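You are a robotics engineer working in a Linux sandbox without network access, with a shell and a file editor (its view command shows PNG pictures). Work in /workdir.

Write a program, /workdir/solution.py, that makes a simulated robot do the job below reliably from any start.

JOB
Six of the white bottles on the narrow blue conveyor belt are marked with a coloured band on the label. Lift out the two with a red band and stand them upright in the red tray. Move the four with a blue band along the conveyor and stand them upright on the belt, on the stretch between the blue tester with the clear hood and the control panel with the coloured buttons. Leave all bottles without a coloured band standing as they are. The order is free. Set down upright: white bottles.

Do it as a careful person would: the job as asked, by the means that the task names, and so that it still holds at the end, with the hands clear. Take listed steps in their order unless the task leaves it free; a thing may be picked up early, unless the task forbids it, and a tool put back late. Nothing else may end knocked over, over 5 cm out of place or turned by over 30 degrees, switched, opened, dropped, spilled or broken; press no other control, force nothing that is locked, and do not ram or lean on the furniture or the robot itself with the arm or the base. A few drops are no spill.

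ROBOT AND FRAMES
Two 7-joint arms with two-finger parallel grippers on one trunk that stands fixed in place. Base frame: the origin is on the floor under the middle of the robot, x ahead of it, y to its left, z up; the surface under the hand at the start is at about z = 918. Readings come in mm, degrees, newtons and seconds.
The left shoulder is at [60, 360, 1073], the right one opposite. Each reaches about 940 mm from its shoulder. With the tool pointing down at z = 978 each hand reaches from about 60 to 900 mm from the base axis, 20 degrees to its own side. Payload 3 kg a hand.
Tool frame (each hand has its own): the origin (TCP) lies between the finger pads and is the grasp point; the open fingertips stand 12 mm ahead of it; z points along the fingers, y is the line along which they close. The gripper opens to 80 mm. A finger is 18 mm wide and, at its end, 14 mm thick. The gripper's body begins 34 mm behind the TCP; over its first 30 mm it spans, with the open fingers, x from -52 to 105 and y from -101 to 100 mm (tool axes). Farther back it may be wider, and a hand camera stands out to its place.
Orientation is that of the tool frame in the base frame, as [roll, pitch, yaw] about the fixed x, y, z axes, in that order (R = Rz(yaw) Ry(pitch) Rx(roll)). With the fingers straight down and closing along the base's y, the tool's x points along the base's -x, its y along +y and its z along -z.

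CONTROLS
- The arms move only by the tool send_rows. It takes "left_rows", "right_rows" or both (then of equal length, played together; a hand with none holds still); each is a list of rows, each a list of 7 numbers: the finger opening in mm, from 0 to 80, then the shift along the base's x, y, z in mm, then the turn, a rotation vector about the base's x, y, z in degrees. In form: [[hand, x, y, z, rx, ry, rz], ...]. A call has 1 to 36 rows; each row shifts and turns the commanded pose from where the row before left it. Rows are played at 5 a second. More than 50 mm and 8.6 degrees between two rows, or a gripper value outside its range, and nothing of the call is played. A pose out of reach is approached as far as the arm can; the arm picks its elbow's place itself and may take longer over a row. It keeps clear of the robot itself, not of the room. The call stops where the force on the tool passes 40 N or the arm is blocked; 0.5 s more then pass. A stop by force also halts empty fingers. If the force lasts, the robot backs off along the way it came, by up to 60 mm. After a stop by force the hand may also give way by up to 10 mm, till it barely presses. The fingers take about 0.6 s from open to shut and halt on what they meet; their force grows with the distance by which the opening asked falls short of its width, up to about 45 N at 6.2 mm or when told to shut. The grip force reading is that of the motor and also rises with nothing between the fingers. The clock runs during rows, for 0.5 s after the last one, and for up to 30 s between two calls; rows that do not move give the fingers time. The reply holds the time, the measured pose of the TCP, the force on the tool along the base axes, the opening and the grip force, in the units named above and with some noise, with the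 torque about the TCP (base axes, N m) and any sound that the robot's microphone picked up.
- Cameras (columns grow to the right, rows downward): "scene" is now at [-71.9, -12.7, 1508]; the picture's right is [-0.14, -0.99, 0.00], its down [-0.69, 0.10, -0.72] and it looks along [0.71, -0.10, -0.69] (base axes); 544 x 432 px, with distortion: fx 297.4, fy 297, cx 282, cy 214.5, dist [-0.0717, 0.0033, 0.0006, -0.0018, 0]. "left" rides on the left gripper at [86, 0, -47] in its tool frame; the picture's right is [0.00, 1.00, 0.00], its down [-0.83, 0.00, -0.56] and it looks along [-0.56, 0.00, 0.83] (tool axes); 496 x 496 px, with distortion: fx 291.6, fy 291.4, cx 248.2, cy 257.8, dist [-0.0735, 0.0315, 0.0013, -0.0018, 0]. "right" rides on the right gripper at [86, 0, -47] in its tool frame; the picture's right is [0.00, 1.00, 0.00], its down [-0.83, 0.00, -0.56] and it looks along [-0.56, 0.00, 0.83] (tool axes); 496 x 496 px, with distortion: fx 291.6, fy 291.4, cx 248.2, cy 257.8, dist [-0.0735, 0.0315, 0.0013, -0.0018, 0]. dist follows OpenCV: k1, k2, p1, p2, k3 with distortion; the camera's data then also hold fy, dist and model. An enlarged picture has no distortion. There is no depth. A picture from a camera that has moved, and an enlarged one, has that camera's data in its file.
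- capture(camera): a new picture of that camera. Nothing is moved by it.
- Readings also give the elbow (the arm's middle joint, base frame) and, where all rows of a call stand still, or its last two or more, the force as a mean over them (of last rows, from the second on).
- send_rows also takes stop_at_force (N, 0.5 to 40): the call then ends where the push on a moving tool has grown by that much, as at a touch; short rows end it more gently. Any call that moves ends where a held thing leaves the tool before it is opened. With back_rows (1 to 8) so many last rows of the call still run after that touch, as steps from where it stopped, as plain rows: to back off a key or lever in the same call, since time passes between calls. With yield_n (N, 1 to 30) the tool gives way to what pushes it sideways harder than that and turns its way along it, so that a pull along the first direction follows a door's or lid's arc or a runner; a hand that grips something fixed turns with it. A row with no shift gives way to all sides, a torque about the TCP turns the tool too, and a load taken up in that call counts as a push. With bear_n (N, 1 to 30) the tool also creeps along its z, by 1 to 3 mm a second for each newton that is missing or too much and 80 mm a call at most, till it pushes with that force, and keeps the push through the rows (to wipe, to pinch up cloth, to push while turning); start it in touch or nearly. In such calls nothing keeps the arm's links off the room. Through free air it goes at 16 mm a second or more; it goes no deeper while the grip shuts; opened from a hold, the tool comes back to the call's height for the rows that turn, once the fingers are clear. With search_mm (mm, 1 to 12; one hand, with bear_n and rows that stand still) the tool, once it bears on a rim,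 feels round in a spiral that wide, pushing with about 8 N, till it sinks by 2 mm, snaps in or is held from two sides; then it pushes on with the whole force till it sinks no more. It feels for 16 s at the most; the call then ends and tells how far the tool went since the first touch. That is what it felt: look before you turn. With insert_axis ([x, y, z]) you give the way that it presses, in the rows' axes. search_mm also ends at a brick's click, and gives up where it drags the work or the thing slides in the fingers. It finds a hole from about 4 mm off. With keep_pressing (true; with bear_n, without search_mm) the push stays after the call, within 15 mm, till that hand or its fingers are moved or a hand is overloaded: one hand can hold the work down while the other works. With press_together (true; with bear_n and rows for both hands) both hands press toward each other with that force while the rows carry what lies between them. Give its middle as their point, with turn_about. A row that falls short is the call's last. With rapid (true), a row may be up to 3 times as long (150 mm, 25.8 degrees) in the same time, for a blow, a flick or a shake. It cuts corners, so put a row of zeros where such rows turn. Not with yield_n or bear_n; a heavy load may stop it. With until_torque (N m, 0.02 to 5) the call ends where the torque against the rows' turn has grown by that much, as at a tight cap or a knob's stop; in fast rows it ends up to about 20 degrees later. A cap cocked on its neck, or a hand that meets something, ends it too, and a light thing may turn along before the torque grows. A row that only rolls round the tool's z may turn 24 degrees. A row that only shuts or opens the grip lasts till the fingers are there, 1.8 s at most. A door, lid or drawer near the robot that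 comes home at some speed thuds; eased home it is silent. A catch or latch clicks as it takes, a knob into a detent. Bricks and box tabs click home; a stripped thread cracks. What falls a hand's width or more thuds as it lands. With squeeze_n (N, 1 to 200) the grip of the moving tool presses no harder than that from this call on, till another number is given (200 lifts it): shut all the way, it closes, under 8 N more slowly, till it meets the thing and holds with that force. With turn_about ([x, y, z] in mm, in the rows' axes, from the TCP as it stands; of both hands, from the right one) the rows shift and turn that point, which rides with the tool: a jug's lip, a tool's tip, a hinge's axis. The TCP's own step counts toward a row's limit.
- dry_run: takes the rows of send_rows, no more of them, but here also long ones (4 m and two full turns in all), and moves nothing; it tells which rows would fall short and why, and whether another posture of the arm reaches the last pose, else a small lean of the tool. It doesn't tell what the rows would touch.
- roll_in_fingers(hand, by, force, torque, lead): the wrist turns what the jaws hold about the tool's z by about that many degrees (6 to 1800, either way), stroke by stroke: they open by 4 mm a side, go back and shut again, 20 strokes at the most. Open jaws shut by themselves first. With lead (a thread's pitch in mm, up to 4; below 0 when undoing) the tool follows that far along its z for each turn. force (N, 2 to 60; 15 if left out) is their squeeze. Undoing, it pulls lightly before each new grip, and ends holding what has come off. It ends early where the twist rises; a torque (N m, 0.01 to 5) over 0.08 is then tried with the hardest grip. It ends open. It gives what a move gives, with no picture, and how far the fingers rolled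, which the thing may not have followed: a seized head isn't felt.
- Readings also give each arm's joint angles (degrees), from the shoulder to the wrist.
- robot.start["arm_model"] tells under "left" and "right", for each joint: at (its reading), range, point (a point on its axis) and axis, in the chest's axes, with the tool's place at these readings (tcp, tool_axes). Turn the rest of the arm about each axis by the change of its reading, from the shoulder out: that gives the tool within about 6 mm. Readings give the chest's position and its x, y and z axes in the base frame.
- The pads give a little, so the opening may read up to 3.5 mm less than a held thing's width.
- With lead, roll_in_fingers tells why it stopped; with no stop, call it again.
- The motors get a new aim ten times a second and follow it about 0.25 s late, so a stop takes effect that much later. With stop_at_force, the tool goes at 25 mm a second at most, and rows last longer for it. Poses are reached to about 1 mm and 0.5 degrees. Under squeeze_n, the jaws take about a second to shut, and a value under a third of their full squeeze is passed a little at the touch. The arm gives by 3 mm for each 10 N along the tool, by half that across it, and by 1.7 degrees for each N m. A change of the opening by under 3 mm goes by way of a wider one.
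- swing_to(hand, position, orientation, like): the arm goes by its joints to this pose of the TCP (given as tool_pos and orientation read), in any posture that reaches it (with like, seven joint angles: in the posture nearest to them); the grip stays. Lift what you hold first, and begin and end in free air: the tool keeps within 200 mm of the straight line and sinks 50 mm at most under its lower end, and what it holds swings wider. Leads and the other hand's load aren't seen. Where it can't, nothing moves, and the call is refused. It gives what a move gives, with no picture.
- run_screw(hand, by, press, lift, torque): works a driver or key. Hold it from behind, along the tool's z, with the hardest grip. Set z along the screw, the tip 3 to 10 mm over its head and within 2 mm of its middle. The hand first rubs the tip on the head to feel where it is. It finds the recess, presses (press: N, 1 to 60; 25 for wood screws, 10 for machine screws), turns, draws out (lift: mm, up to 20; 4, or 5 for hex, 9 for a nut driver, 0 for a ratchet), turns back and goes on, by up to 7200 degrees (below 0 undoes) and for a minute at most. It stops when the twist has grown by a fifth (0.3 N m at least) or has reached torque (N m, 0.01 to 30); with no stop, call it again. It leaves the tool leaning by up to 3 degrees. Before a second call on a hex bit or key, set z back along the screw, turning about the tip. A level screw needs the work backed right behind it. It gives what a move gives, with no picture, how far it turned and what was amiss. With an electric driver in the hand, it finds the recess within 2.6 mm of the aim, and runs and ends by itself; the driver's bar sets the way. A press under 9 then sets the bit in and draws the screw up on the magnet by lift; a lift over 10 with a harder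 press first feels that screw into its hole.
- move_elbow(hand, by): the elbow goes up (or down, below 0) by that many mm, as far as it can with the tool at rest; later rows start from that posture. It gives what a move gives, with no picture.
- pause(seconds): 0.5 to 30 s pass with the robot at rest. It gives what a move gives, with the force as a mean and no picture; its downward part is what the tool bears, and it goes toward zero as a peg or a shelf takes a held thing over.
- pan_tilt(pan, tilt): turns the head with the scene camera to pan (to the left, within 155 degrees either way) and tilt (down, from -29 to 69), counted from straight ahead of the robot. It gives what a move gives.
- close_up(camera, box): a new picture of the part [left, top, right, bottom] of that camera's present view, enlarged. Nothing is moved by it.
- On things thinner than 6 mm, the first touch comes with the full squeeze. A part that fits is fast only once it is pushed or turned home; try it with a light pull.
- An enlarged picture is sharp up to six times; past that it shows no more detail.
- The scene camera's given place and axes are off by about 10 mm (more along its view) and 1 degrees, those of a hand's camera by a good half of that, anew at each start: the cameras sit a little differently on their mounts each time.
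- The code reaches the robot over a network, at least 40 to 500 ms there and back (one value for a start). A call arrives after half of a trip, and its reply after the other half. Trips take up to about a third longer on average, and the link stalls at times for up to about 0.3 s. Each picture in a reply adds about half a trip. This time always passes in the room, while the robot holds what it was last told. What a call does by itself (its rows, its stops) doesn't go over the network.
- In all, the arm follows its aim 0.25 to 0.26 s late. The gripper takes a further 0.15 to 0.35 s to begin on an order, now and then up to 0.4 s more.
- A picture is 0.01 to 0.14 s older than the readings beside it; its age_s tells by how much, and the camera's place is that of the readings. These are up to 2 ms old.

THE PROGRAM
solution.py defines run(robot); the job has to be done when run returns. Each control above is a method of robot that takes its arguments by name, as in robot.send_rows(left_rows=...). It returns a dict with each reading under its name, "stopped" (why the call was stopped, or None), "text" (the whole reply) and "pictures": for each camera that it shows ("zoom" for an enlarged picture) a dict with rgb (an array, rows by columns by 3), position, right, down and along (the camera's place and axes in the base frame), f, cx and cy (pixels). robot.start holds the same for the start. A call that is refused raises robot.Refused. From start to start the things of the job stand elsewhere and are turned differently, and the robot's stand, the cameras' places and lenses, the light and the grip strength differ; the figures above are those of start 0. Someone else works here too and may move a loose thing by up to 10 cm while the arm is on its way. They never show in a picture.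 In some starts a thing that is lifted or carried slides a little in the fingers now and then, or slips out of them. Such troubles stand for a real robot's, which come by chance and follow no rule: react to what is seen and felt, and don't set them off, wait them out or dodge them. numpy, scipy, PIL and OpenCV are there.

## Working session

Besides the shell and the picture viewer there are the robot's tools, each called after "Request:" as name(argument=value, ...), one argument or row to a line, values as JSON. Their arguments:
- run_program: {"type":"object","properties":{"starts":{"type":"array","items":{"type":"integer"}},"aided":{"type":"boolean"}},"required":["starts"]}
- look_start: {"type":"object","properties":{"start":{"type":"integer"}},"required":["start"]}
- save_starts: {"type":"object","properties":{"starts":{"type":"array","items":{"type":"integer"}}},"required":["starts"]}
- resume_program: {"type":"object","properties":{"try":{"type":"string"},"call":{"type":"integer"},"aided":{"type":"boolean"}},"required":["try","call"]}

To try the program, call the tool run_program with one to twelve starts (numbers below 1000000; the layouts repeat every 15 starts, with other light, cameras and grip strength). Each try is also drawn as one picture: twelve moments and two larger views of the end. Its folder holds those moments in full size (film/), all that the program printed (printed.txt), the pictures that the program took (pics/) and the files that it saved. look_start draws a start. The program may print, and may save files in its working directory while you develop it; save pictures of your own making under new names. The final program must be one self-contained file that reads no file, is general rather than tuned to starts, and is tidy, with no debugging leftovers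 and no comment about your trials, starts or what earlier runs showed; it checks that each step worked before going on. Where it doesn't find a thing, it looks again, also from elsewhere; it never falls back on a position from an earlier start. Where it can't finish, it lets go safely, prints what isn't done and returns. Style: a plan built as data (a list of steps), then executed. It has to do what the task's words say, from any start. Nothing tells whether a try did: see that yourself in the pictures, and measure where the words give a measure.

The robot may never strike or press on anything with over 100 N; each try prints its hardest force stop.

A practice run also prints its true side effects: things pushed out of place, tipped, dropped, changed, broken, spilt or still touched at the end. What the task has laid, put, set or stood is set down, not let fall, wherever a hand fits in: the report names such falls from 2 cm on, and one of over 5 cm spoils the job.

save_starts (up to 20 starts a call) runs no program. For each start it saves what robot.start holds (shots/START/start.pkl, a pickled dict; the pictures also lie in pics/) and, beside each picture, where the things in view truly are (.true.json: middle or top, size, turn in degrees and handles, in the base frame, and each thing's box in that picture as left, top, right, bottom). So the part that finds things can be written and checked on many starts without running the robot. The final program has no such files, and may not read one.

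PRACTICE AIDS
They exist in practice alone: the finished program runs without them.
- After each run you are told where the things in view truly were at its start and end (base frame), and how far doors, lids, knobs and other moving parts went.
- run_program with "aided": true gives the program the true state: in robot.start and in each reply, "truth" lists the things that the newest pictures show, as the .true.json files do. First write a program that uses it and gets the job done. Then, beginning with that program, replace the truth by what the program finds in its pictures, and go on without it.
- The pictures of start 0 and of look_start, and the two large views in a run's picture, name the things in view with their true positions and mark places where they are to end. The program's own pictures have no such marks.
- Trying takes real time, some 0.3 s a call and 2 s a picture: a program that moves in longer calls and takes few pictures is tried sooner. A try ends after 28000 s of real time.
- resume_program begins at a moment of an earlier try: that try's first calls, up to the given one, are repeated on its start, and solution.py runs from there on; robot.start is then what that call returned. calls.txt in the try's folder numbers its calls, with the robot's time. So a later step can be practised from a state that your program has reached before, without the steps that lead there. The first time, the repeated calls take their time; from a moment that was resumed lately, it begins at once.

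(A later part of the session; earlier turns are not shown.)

Request:
run_program(
  starts=[0,9,10],
  aided=true,
)

```text
start 0: the program ran to its end; ended at 18 s after 9 calls; force stops 0; side effects: none; picture: runs/006_start0/film.png
truly, at the start (base frame, mm): reject bottle middle [720.0, 178.0, 966.0], turned 90.0 degrees; red reject tray top [249.0, -150.0, 921.0], turned -96.0 degrees; reject bottle middle [714.0, -106.0, 966.0], turned 177.0 degrees; sample bottle middle [723.0, -27.0, 966.0], turned 120.0 degrees; belt's infeed stretch top [720.0, -330.0, 920.0], turned 0.0 degrees; sample bottle middle [720.0, 43.0, 966.0], turned -90.0 degrees; sample bottle middle [720.0, 133.0, 966.0], turned 180.0 degrees; sample bottle middle [720.0, 268.0, 966.0], turned 0.0 degrees; gold cap middle [554.0, 318.0, 1011.0], turned -96.0 degrees; gold cap middle [615.0, 318.0, 1011.0], turned -113.0 degrees; gold cap middle [496.0, 321.0, 1011.0], turned -89.0 degrees; gold cap middle [720.0, 268.0, 1009.0], turned 0.0 degrees; gold cap middle [722.0, 222.0, 1009.0], turned -63.0 degrees; white bottle middle [554.0, 318.0, 968.0], turned -96.0 degrees; white bottle middle [615.0, 318.0, 968.0], turned -113.0 degrees; gold cap middle [616.0, 400.0, 1011.0], turned -90.0 degrees
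truly, at the end (base frame, mm): reject bottle middle [720.0, 178.0, 966.0], turned 90.0 degrees; red reject tray top [249.0, -150.0, 921.0], turned -96.0 degrees; reject bottle middle [714.0, -106.0, 966.0], turned 177.0 degrees; sample bottle middle [723.0, -27.0, 966.0], turned 120.0 degrees; belt's infeed stretch top [720.0, -330.0, 920.0], turned 0.0 degrees; sample bottle middle [720.0, 43.0, 966.0], turned -90.0 degrees; sample bottle middle [720.0, 133.0, 966.0], turned 180.0 degrees; sample bottle middle [720.0, 268.0, 966.0], turned 0.0 degrees; gold cap middle [720.0, 178.0, 1009.0], turned 90.0 degrees; gold cap middle [720.0, 133.0, 1009.0], turned 180.0 degrees; gold cap middle [722.0, 222.0, 1009.0], turned -63.0 degrees; gold cap middle [722.0, 87.0, 1009.0], turned -62.0 degrees; gold cap middle [720.0, 268.0, 1009.0], turned 0.0 degrees; gold cap middle [720.0, 43.0, 1009.0], turned -90.0 degrees; white bottle middle [722.0, 222.0, 966.0], turned -63.0 degrees; gold cap middle [722.0, 312.0, 1009.0], turned -35.0 degrees
truly, parts that move: start button slides from 0 (shut) to 4 (open) mm: -0 at the start, -0 to -0 on the way, -0 at the end; stop button slides from 0 (shut) to 4 (open) mm: -0 at the start, -0 to -0 on the way, -0 at the end; jog button slides from 0 (shut) to 4 (open) mm: -0 at the start, -0 to -0 on the way, -0 at the end
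, aim, swing, span), WIDE)
    ~~~~~~~~~~~^^^^^^^^^^^^^^^^^^^^^^^^^^^^^^^^^^^^^^^^^^^^^^^^^^^^^^^^^^^^^^
  File "solution.py", line 871, in travel
    arm.move(way, 170)
    ~~~~~~~~^^^^^^^^^^
  File "solution.py", line 811, in move
    stopped = self.glide(poses, speed, **options)
  File "solution.py", line 807, in glide
    return self.send(self.rows(positions[stops], turns[stops]), **options)
           ~~~~~~~~~^^^^^^^^^^^^^^^^^^^^^^^^^^^^^^^^^^^^^^^^^^^^^^^^^^^^^^
  File "solution.py", line 793, in send
    reply = self.robot.send_rows(**{self.hand + "_rows": rows[first:first + 36]}, **options)
  File "solution.py", line 1233, in g
    rep = f(**k)
           ~~~~~~~~~~~~^^
Refused: row 2 steps farther than a row can; nothing moved
Traceback (most recent call last):
  File "solution.py", line 1270, in run
    _real_run(_Rec(robot))
    ~~~~~~~~~^^^^^^^^^^^^^
  File "solution.py", line 1218, in run
    print("done" if job.work() else "not done")
                    ~~~~~~~~^^
  File "solution.py", line 1198, in work
    self.survey()
    ~~~~~~~~~~~^^
  File "solution.py", line 1264, in _survey2
    try: _survey(s)
         ~~~~~~~^^^
  File "solution.py", line 937, in survey
    views[hand].append(self.from_hand(arm, aim, swing, span))
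                       ~~~~~~~~~~~~~~^^^^^^^^^^^^^^^^^^^^^^^
  File "solution.py", line 903, in from_hand
    self.travel(arm, viewpoint(self.world, arm.hand, aim, swing, span), WIDE)
    ~~~~~~~~~~~^^^^^^^^^^^^^^^^^^^^^^^^^^^^^^^^^^^^^^^^^^^^^^^^^^^^^^^^^^^^^^
  File "solution.py", line 871, in travel
    arm.move(way, 170)
    ~~~~~~~~^^^^^^^^^^
  File "solution.py", line 811, in move
    stopped = self.glide(poses, speed, **options)
  File "solution.py", line 807, in glide
    return self.send(self.rows(positions[stops], turns[stops]), **options)
           ~~~~~~~~~^^^^^^^^^^^^^^^^^^^^^^^^^^^^^^^^^^^^^^^^^^^^^^^^^^^^^^
  File "solution.py", line 793, in send
    reply = self.robot.send_rows(**{self.hand + "_rows": rows[first:first + 36]}, **options)
  File "solution.py", line 1233, in g
    rep = f(**k)
Refused: row 2 steps farther than a row can; nothing moved

start 9: the program ran to its end; ended at 14 s after 9 calls; force stops 0; side effects: none; picture: runs/006_start9/film.png
truly, at the start (base frame, mm): reject bottle middle [770.0, 228.0, 966.0], turned 90.0 degrees; red reject tray top [443.0, -228.0, 921.0], turned 54.0 degrees; reject bottle middle [713.0, 62.0, 964.0], turned -20.0 degrees; sample bottle middle [819.0, -12.0, 964.0], turned -175.0 degrees; belt's infeed stretch top [770.0, -280.0, 920.0], turned 0.0 degrees; sample bottle middle [770.0, 93.0, 966.0], turned -90.0 degrees; sample bottle middle [770.0, 183.0, 966.0], turned 180.0 degrees; sample bottle middle [770.0, 318.0, 966.0], turned 0.0 degrees; red reject tray middle [443.0, -228.0, 935.0], turned 54.0 degrees; gold cap middle [546.0, 371.0, 1011.0], turned -89.0 degrees; gold cap middle [604.0, 368.0, 1011.0], turned -96.0 degrees; white bottle middle [546.0, 371.0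, 968.0], turned -89.0 degrees; gold cap middle [547.0, 451.0, 1011.0], turned -103.0 degrees; gold cap middle [665.0, 368.0, 1011.0], turned -113.0 degrees; white bottle middle [604.0, 368.0, 968.0], turned -96.0 degrees; gold cap middle [605.0, 452.0, 1011.0], turned -70.0 degrees
truly, at the end (base frame, mm): reject bottle middle [770.0, 228.0, 966.0], turned 90.0 degrees; red reject tray top [443.0, -228.0, 921.0], turned 54.0 degrees; reject bottle middle [713.0, 62.0, 964.0], turned -20.0 degrees; sample bottle middle [819.0, -12.0, 964.0], turned -175.0 degrees; belt's infeed stretch top [770.0, -280.0, 920.0], turned 0.0 degrees; sample bottle middle [770.0, 93.0, 966.0], turned -90.0 degrees; sample bottle middle [770.0, 183.0, 966.0], turned 180.0 degrees; sample bottle middle [770.0, 318.0, 966.0], turned 0.0 degrees; gold cap middle [770.0, 228.0, 1009.0], turned 90.0 degrees; gold cap middle [770.0, 183.0, 1009.0], turned 180.0 degrees; gold cap middle [772.0, 272.0, 1009.0], turned -63.0 degrees; gold cap middle [772.0, 137.0, 1009.0], turned -62.0 degrees; gold cap middle [770.0, 318.0, 1009.0], turned 0.0 degrees; gold cap middle [770.0, 93.0, 1009.0], turned -90.0 degrees; white bottle middle [772.0, 272.0, 966.0], turned -63.0 degrees; white bottle middle [772.0, 137.0, 966.0], turned -62.0 degrees
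truly, parts that move: start button slides from 0 (shut) to 4 (open) mm: -0 at the start, -0 to -0 on the way, -0 at the end; stop button slides from 0 (shut) to 4 (open) mm: -0 at the start, -0 to -0 on the way, -0 at the end; jog button slides from 0 (shut) to 4 (open) mm: -0 at the start, -0 to -0 on the way, -0 at the end
, aim, swing, span), WIDE)
    ~~~~~~~~~~~^^^^^^^^^^^^^^^^^^^^^^^^^^^^^^^^^^^^^^^^^^^^^^^^^^^^^^^^^^^^^^
  File "solution.py", line 871, in travel
    arm.move(way, 170)
    ~~~~~~~~^^^^^^^^^^
  File "solution.py", line 811, in move
    stopped = self.glide(poses, speed, **options)
  File "solution.py", line 807, in glide
    return self.send(self.rows(positions[stops], turns[stops]), **options)
           ~~~~~~~~~^^^^^^^^^^^^^^^^^^^^^^^^^^^^^^^^^^^^^^^^^^^^^^^^^^^^^^
  File "solution.py", line 793, in send
    reply = self.robot.send_rows(**{self.hand + "_rows": rows[first:first + 36]}, **options)
  File "solution.py", line 1233, in g
    rep = f(**k)
           ~~~~~~~~~~~~^^
Refused: row 2 steps farther than a row can; nothing moved
Traceback (most recent call last):
  File "solution.py", line 1270, in run
    _real_run(_Rec(robot))
    ~~~~~~~~~^^^^^^^^^^^^^
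  File "solution.py", line 1218, in run
    print("done" if job.work() else "not done")
                    ~~~~~~~~^^
  File "solution.py", line 1198, in work
    self.survey()
    ~~~~~~~~~~~^^
  File "solution.py", line 1264, in _survey2
    try: _survey(s)
         ~~~~~~~^^^
  File "solution.py", line 937, in survey
    views[hand].append(self.from_hand(arm, aim, swing, span))
                       ~~~~~~~~~~~~~~^^^^^^^^^^^^^^^^^^^^^^^
  File "solution.py", line 903, in from_hand
    self.travel(arm, viewpoint(self.world, arm.hand, aim, swing, span), WIDE)
    ~~~~~~~~~~~^^^^^^^^^^^^^^^^^^^^^^^^^^^^^^^^^^^^^^^^^^^^^^^^^^^^^^^^^^^^^^
  File "solution.py", line 871, in travel
    arm.move(way, 170)
    ~~~~~~~~^^^^^^^^^^
  File "solution.py", line 811, in move
    stopped = self.glide(poses, speed, **options)
  File "solution.py", line 807, in glide
    return self.send(self.rows(positions[stops], turns[stops]), **options)
           ~~~~~~~~~^^^^^^^^^^^^^^^^^^^^^^^^^^^^^^^^^^^^^^^^^^^^^^^^^^^^^^
  File "solution.py", line 793, in send
    reply = self.robot.send_rows(**{self.hand + "_rows": rows[first:first + 36]}, **options)
  File "solution.py", line 1233, in g
    rep = f(**k)
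Refused: row 2 steps farther than a row can; nothing moved

start 10: the program ran to its end; ended at 16 s after 9 calls; force stops 0; side effects: none; picture: runs/006_start10/film.png
truly, at the start (base frame, mm): reject bottle middle [820.0, 228.0, 966.0], turned 90.0 degrees; red reject tray top [550.0, -183.0, 921.0], turned 25.0 degrees; reject bottle middle [773.0, 59.0, 964.0], turned 82.0 degrees; sample bottle middle [820.0, -52.0, 966.0], turned -39.0 degrees; belt's infeed stretch top [820.0, -280.0, 920.0], turned 0.0 degrees; sample bottle middle [820.0, 93.0, 966.0], turned -90.0 degrees; sample bottle middle [820.0, 183.0, 966.0], turned 180.0 degrees; sample bottle middle [820.0, 318.0, 966.0], turned 0.0 degrees; gold cap middle [596.0, 371.0, 1011.0], turned -89.0 degrees; white bottle middle [596.0, 371.0, 968.0], turned -89.0 degrees; gold cap middle [654.0, 368.0, 1011.0], turned -96.0 degrees; gold cap middle [597.0, 451.0, 1011.0], turned -103.0 degrees; red reject tray middle [550.0, -183.0, 935.0], turned 25.0 degrees; white bottle middle [654.0, 368.0, 968.0], turned -96.0 degrees; white bottle middle [597.0, 451.0, 968.0], turned -103.0 degrees; gold cap middle [655.0, 452.0, 1011.0], turned -70.0 degrees
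truly, at the end (base frame, mm): reject bottle middle [820.0, 228.0, 966.0], turned 90.0 degrees; red reject tray top [550.0, -183.0, 921.0], turned 25.0 degrees; reject bottle middle [773.0, 59.0, 964.0], turned 82.0 degrees; sample bottle middle [820.0, -52.0, 966.0], turned -39.0 degrees; belt's infeed stretch top [820.0, -280.0, 920.0], turned 0.0 degrees; sample bottle middle [820.0, 93.0, 966.0], turned -90.0 degrees; sample bottle middle [820.0, 183.0, 966.0], turned 180.0 degrees; sample bottle middle [820.0, 318.0, 966.0], turned 0.0 degrees; gold cap middle [820.0, 183.0, 1009.0], turned 180.0 degrees; gold cap middle [820.0, 228.0, 1009.0], turned 90.0 degrees; gold cap middle [822.0, 137.0, 1009.0], turned -62.0 degrees; gold cap middle [822.0, 272.0, 1009.0], turned -63.0 degrees; gold cap middle [820.0, 93.0, 1009.0], turned -90.0 degrees; gold cap middle [820.0, 318.0, 1009.0], turned 0.0 degrees; gold cap middle [773.0, 59.0, 1007.0], turned 82.0 degrees; white bottle middle [822.0, 137.0, 966.0], turned -62.0 degrees
truly, parts that move: start button slides from 0 (shut) to 4 (open) mm: -0 at the start, -0 to -0 on the way, -0 at the end; stop button slides from 0 (shut) to 4 (open) mm: -0 at the start, -0 to -0 on the way, -0 at the end; jog button slides from 0 (shut) to 4 (open) mm: -0 at the start, -0 to -0 on the way, -0 at the end
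, aim, swing, span), WIDE)
    ~~~~~~~~~~~^^^^^^^^^^^^^^^^^^^^^^^^^^^^^^^^^^^^^^^^^^^^^^^^^^^^^^^^^^^^^^
  File "solution.py", line 871, in travel
    arm.move(way, 170)
    ~~~~~~~~^^^^^^^^^^
  File "solution.py", line 811, in move
    stopped = self.glide(poses, speed, **options)
  File "solution.py", line 807, in glide
    return self.send(self.rows(positions[stops], turns[stops]), **options)
           ~~~~~~~~~^^^^^^^^^^^^^^^^^^^^^^^^^^^^^^^^^^^^^^^^^^^^^^^^^^^^^^
  File "solution.py", line 793, in send
    reply = self.robot.send_rows(**{self.hand + "_rows": rows[first:first + 36]}, **options)
  File "solution.py", line 1233, in g
    rep = f(**k)
           ~~~~~~~~~~~~^^
Refused: row 3 steps farther than a row can; nothing moved
Traceback (most recent call last):
  File "solution.py", line 1270, in run
    _real_run(_Rec(robot))
    ~~~~~~~~~^^^^^^^^^^^^^
  File "solution.py", line 1218, in run
    print("done" if job.work() else "not done")
                    ~~~~~~~~^^
  File "solution.py", line 1198, in work
    self.survey()
    ~~~~~~~~~~~^^
  File "solution.py", line 1264, in _survey2
    try: _survey(s)
         ~~~~~~~^^^
  File "solution.py", line 937, in survey
    views[hand].append(self.from_hand(arm, aim, swing, span))
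                       ~~~~~~~~~~~~~~^^^^^^^^^^^^^^^^^^^^^^^
  File "solution.py", line 903, in from_hand
    self.travel(arm, viewpoint(self.world, arm.hand, aim, swing, span), WIDE)
    ~~~~~~~~~~~^^^^^^^^^^^^^^^^^^^^^^^^^^^^^^^^^^^^^^^^^^^^^^^^^^^^^^^^^^^^^^
  File "solution.py", line 871, in travel
    arm.move(way, 170)
    ~~~~~~~~^^^^^^^^^^
  File "solution.py", line 811, in move
    stopped = self.glide(poses, speed, **options)
  File "solution.py", line 807, in glide
    return self.send(self.rows(positions[stops], turns[stops]), **options)
           ~~~~~~~~~^^^^^^^^^^^^^^^^^^^^^^^^^^^^^^^^^^^^^^^^^^^^^^^^^^^^^^
  File "solution.py", line 793, in send
    reply = self.robot.send_rows(**{self.hand + "_rows": rows[first:first + 36]}, **options)
  File "solution.py", line 1233, in g
    rep = f(**k)
Refused: row 3 steps farther than a row can; nothing moved
```

```bash
cd /workdir; ls; wc -l src/*.py dev/*; cat src/p1_head.py src/p2_view.py
```

```text
dev
pics
runs
shots
solution.py
src
start0
      60 src/p1_head.py
     255 src/p2_view.py
     262 src/p3_world.py
     191 src/p4_paths.py
      79 src/p5_arm.py
     371 src/p6_job.py
     835 dev/_built.py
    2566 dev/a.png
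   11795 dev/b.png
       4 dev/build.sh
      21 dev/cal1.py
      24 dev/cam.py
      13 dev/g1.py
      22 dev/g2.py
      20 dev/lib.py
    8359 dev/m0.png
       1 dev/m004.npy
    7934 dev/m1.png
    8070 dev/m2.png
    6680 dev/m3.png
      15 dev/mont.py
      18 dev/t1.py
      11 dev/t2.py
      25 dev/t3.py
      58 dev/tail.py
      23 dev/tri1.py
      36 dev/tri2.py
      44 dev/vis0.py
   47792 total
"""Sort the banded bottles: red ones into the red tray, blue ones onto the belt's free stretch.

The cameras build a map of bottles, belt, tester, panel and tray. From the map a plan (a list of
steps) is made and executed. Every step is checked; when one fails, the robot looks again and
plans anew. Lengths are in mm, angles in degrees, places in the base frame.
"""
from collections import namedtuple
from dataclasses import dataclass, field

import cv2
import numpy as np
from scipy import ndimage, sparse
from scipy.optimize import least_squares
from scipy.sparse.csgraph import dijkstra
from scipy.spatial.transform import Rotation, Slerp

WANTED = {"red": 2, "blue": 4}

# Heights of the surfaces, and the bottle's measures above its foot.
BENCH_Z, BELT_Z, TRAY_Z = 918.0, 920.0, 921.0
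BODY_R, CAP_R = 17.5, 14.0
BAND_H, SHOULDER_H, CAP_H, TOP_H = 31.0, 76.0, 88.5, 96.0
TRAY_HALF, TRAY_RIM_Z = np.array([100.0, 70.0]), 953.0
BELT_HALF = 29.0

# The part of the room that is mapped: lower corner and size.
AREA_MIN, AREA_SIZE = np.array([80.0, -760.0]), (1100, 1520)

UP = np.array([0.0, 0.0, 1.0])


class Trouble(Exception):
    """A step did not work out; the robot has to look again."""


def unit(angle):
    return np.stack([np.cos(np.radians(angle)), np.sin(np.radians(angle))], -1)


def heading(vector):
    return np.degrees(np.arctan2(vector[..., 1], vector[..., 0]))


def at_height(xy, z):
    xy = np.asarray(xy, float)
    return np.concatenate([xy[..., :2], np.broadcast_to(np.asarray(z, float)[..., None], xy.shape[:-1] + (1,))], -1)


def distance(a, b):
    return np.linalg.norm(np.asarray(a)[..., :2] - np.asarray(b)[..., :2], axis=-1)


def grid(*axes):
    return np.stack(np.meshgrid(*axes, indexing="ij"), -1)


def area_grid(step):
    return AREA_MIN + grid(np.arange(0, AREA_SIZE[0], step), np.arange(0, AREA_SIZE[1], step))


# ---------------------------------------------------------------- pictures

class View:
    """One picture with its camera. `mount` is the camera's shared, still changing correction."""

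    def __init__(self, picture, mount, hidden_by=()):
        self.mount = mount
        self.given_position = np.array(picture["position"], float)
        self.given_axes = Rotation.from_matrix([picture[k] for k in ("right", "down", "along")]).as_matrix()
        self.focal = np.array([picture["f"], picture.get("fy", picture["f"])])
        self.centre = np.array([picture["cx"], picture["cy"]])
        self.lens = np.array(picture.get("dist", np.zeros(5)), float)
        self.size = np.array(picture["rgb"].shape[1::-1])
        self.hidden_by = hidden_by
        level, red, green = balance(picture["rgb"])
        self.bright = level / max(np.percentile(level, 60), 40)
        self.gold = goldness(level, red, green) * ramp(self.bright, 0.3, 0.5)
        self.red = np.minimum(red, red - green)
        self.blue = np.minimum(-red, -green)
        self.green = np.minimum(green, green - red)
        self.caps = []

    @property
    def position(self):
        return self.given_position + self.mount[3:] @ self.given_axes

    @property
    def axes(self):
        return Rotation.from_rotvec(self.mount[:3], degrees=True).as_matrix() @ self.given_axes

    def project(self, points):
        local = (np.asarray(points, float) - self.position) @ self.axes.T
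        depth = np.maximum(local[..., 2], 1.0)
        x, y = np.clip(local[..., 0] / depth, -1.4, 1.4), np.clip(local[..., 1] / depth, -1.4, 1.4)
        k1, k2, p1, p2, k3 = self.lens
        r2 = x * x + y * y
        radial = 1 + r2 * (k1 + r2 * (k2 + r2 * k3))
        bent = [x * radial + 2 * p1 * x * y + p2 * (r2 + 2 * x * x),
                y * radial + 2 * p2 * x * y + p1 * (r2 + 2 * y * y)]
        return np.stack(bent, -1) * self.focal + self.centre

    def locate(self, pixel, z):
        """The point at height z that a pixel shows."""
        flat = cv2.undistortPoints(((pixel - self.centre) / self.focal).reshape(1, 1, 2), np.eye(3), self.lens)
        ray = np.append(flat.ravel(), 1.0) @ self.axes
        return self.position + ray * (z - self.position[2]) / ray[2]

    def scale(self, point):
        """Pixels for each mm at a point."""
        return self.focal[0] / max((point - self.position) @ self.axes[2], 1.0)

    def open_mask(self):
        """Where the picture shows the room, not the robot's own fingers or their load."""
        mask = np.ones(self.size[::-1], np.float32)
        for corners in self.hidden_by:
            cv2.fillConvexPoly(mask, cv2.convexHull(self.project(corners).astype(np.int32)), 0)
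        return mask

    def read(self, image, points):
        return pixels(image, self.project(points))

    def shows(self, points):
        return self.read(self.open_mask(), points) > 0.99


def pixels(image, where):
    return ndimage.map_coordinates(image, [where[..., 1], where[..., 0]], order=1, cval=0.0)


def balance(rgb):
    """Brightness, and the log ratios of red and of green to blue, each against grey of that brightness."""
    smooth = cv2.GaussianBlur(rgb.astype(np.float32), (0, 0), 0.7) + 12
    level = smooth[..., 1]
    ratios = np.log(smooth[..., :2] / smooth[..., 2:])
    some_level, some = level[::3, ::3].ravel(), ratios[::3, ::3].reshape(-1, 2)
    grey = (some_level > 70) & (np.abs(some + [0.12, 0.06]) < [0.3, 0.16]).all(1)
    if grey.sum() > 200:
        shade = np.stack([np.ones_like(some_level), 1 - some_level / 267], -1)[grey]
        weight = np.ones(len(shade))
        for _ in range(6):
            root = np.sqrt(weight)[:, None]
            cast = np.linalg.lstsq(shade * root, some[grey] * root, rcond=None)[0]
            weight = 1 / (1 + (np.linalg.norm(some[grey] - shade @ cast, axis=1) / 0.04) ** 2)
        ratios = ratios - cast[0] - (1 - np.maximum(level, 110) / 267)[..., None] * cast[1]
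    ratios = ratios.astype(np.float32)
    return level - 12, ratios[..., 0], ratios[..., 1]


def goldness(level, red, green):
    """0 to 1. Colour fades toward white, so bright pixels count more and glints within gold are filled."""
    yellow = np.minimum(red, green) - np.maximum(np.abs(red - green) - 0.15, 0)
    gold = ramp(yellow / np.clip((262 - level) / 95, 0.28, 1), 0.03, 0.17)
    return np.where(ndimage.binary_fill_holes(gold > 0.5) & (level > 215), 1, gold).astype(np.float32)


def ramp(values, low, high):
    return np.clip((values - low) / (high - low), 0, 1)


def side_points(view, xy, floor, heights, radius=BODY_R):
    """Points on a standing bottle's side that faces the camera, one row for each height."""
    around = xy + radius * unit(heading(view.position[:2] - xy) + np.linspace(-45, 45, 9))
    return np.array([at_height(around, floor + h) for h in heights])


def cap_outline(view, middle):
    """Evenly spaced pixels on a standing cap's outline, and their outward normals."""
    ring = at_height(unit(np.arange(0, 360, 10)), 0.0)
    rims = np.vstack([middle + ring * r + UP * h for r, h in ((CAP_R, -7.5), (CAP_R, 5.5), (CAP_R - 1.5, 7.3))])
    hull = cv2.convexHull(view.project(rims).astype(np.float32)).reshape(-1, 2)
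    hull = np.vstack([hull, hull[:1]])
    run = np.r_[0, np.cumsum(np.linalg.norm(np.diff(hull, axis=0), axis=1))]
    even = np.linspace(0, run[-1], 40, endpoint=False)
    outline = np.stack([np.interp(even, run, hull[:, k]) for k in (0, 1)], -1)
    normals = (np.roll(outline, -1, 0) - np.roll(outline, 1, 0))[:, ::-1] * [1, -1]
    normals /= np.linalg.norm(normals, axis=1, keepdims=True) + 1e-9
    return outline, normals * np.sign(((outline - outline.mean(0)) * normals).sum())


def fit_cap(view, gold, visible, middle):
    """Moves a cap's outline onto the edge of the gold patch. Gives its middle and the share that fits."""
    for span in (8.0, 5.0, 3.0, 3.0):
        outline, normals = cap_outline(view, middle)
        scale = view.scale(middle)
        offsets = np.linspace(-span, span, 41) * scale
        probes = outline[:, None] + normals[:, None] * offsets[:, None]
        profile = pixels(gold, probes)
        fall = -ndimage.gaussian_filter1d(profile, 2, axis=1, order=1, mode="nearest")
        edge = offsets[fall.argmax(1)]
        strength = ramp(profile[:, :20].max(1) - profile[:, 20:].min(1), 0.2, 0.6)
        strength *= (np.abs(edge) < offsets[-1]) * (pixels(visible, probes[:, 20]) > 0.99)
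        weight = strength
        for _ in range(5):
            stiffness = normals.T @ (normals * weight[:, None]) + 0.05 * np.eye(2)
            shift = np.linalg.solve(stiffness, normals.T @ (weight * edge))
            miss = (edge - normals @ shift) / max(scale, 0.8)
            weight = strength / (1 + (miss / (0.25 * span)) ** 2)
        middle = view.locate(view.project(middle) + shift, middle[2])
    return middle, float(np.mean(strength * (np.abs(miss) < 1.5)))


Cap = namedtuple("Cap", "pixel fit")


def find_caps(view, least_scale=0.55):
    """Finds the gold caps of standing bottles and keeps them in view.caps."""
    gold, visible = view.gold, view.open_mask()
    places = at_height(area_grid(2.5), BELT_Z + CAP_H)
    plan = view.read(gold * visible, places).astype(np.float32)
    blob = cv2.GaussianBlur(plan, (0, 0), 3.0) - cv2.GaussianBlur(plan, (0, 0), 8.0)
    found = []
    for middle in places[(blob == ndimage.maximum_filter(blob, 7)) & (blob > 0.15)]:
        sight = view.position - middle
        if view.scale(middle) < least_scale or sight[2] < 0.38 * np.linalg.norm(sight):
            continue
        middle, fit = fit_cap(view, gold, visible, middle)
        outline, _ = cap_outline(view, middle)
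        inside = view.project(middle) + (outline - view.project(middle)) * np.array([0.35, 0.7])[:, None, None]
        if fit > 0.5 and pixels(gold, inside).mean() > 0.55 and has_shoulder(view, middle):
            found.append((fit, middle))
    kept = []
    for fit, middle in sorted(found, key=lambda cap: -cap[0]):
        if all(distance(middle, other) > 25 for _, other in kept):
            kept.append((fit, middle))
    view.caps = [Cap(view.project(middle), fit) for fit, middle in kept]


def has_shoulder(view, middle):
    """Whether dark glass shows under a cap, as far as the view can tell."""
    if distance(view.position, middle) < 0.25 * (view.position - middle)[2]:
        return True
    glass = side_points(view, middle[:2], middle[2] - CAP_H, (69, 71), BODY_R - 1)
    seen = view.shows(glass)
    return seen.sum() < 4 or np.percentile(view.read(view.bright, glass)[seen], 25) < 0.5


def find_pads(views, expected):
    """Pixels of the two finger pads: the dark patches that stay put while the room moves behind them."""
    lightest = np.max([view.bright for view in views], axis=0)
    dark = ndimage.binary_opening(lightest < 0.52, iterations=4)
    labels, count = ndimage.label(dark)
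    patches = [np.argwhere(labels == k)[:, ::-1] for k in range(1, count + 1)]
    middles = [patch.mean(0) for patch in patches if 1500 < len(patch) < 6000]
    found = [[m for m in middles if np.linalg.norm(m - pixel) < 70] for pixel in views[0].project(expected)]
    return np.array([near[0] for near in found]) if all(len(near) == 1 for near in found) else None


def adjust(mount, misses):
    """Sets a camera's mount so that misses() becomes small. Gives the typical miss that is left."""
    def all_misses(correction):
        mount[:] = correction
        return np.r_[correction / [1.0, 1.0, 1.0, 12, 12, 20], misses()]

    best = least_squares(all_misses, mount.copy(), loss="soft_l1", f_scale=0.7, x_scale=[1, 1, 1, 5, 5, 5]).x
    return np.median(np.abs(all_misses(best)[6:]))


def calibrate_hand(views, pads):
    """Corrects a hand camera, so that it sees its own pads in place and its views agree on the caps."""
    pad_pixels = find_pads(views, pads)

    def pad_misses():
        return np.zeros(0) if pad_pixels is None else (views[0].project(pads) - pad_pixels).ravel() / 4

    def cap_misses():
        misses = []
        for track in tracks:
            places = np.array([view.locate(pixel, BELT_Z + CAP_H)[:2] for view, pixel, _ in track])
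            trust = np.array([[min(view.scale(place), 1.4) ** 1.5] for view, _, place in track])
            misses.append(((places - (places * trust ** 2).sum(0) / (trust ** 2).sum()) * trust).ravel())
        return np.concatenate(misses)

    if pad_pixels is not None:
        adjust(views[0].mount, pad_misses)
    for gate in (18.0, 6.0):
        sightings = [(view, cap.pixel, view.locate(cap.pixel, BELT_Z + CAP_H))
                     for view in views for cap in view.caps if cap.fit > 0.7]
        tracks = []
        for sighting in sorted(sightings, key=lambda s: -s[0].scale(s[2])):
            near = [track for track in tracks if distance(track[0][2], sighting[2]) < gate]
            if near:
                near[0].append(sighting)
            else:
                tracks.append([sighting])
        tracks = [track for track in tracks if len(track) > 1]
        if sum(len(track) - 1 for track in tracks) < 5:
            return False
        left_over = adjust(views[0].mount, lambda: np.r_[pad_misses(), cap_misses()])
    return left_over < 0.6


def calibrate_scene(views, known):
    """Corrects the scene camera, so that it sees the known caps in their places."""
    sightings = [(view, cap.pixel) for view in views for cap in view.caps]
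    if len(sightings) < 5 or len(known) < 5:
        return False

    def offsets():
        return known[None, :, :2] - np.array([view.locate(pixel, BELT_Z + CAP_H)[:2] for view, pixel in sightings])[:, None]

    shifts = offsets().reshape(-1, 2)
    shifts = shifts[np.linalg.norm(shifts, axis=1) < 90]
    if not len(shifts):
        return False
    shift = max(shifts, key=lambda s: np.exp(-(distance(shifts, s) / 9) ** 2).sum() - np.linalg.norm(s) / 40)
    for gate in (14.0, 8.0):
        gaps = distance(offsets(), shift)
        pairs = [(view, pixel, known[row.argmin()]) for (view, pixel), row in zip(sightings, gaps) if row.min() < gate]
        if len(pairs) < 5:
            return False
        left_over = adjust(views[0].mount, lambda: np.concatenate([v.project(cap) - pixel for v, pixel, cap in pairs]))
        shift = np.zeros(2)
    return left_over < 1.5
```

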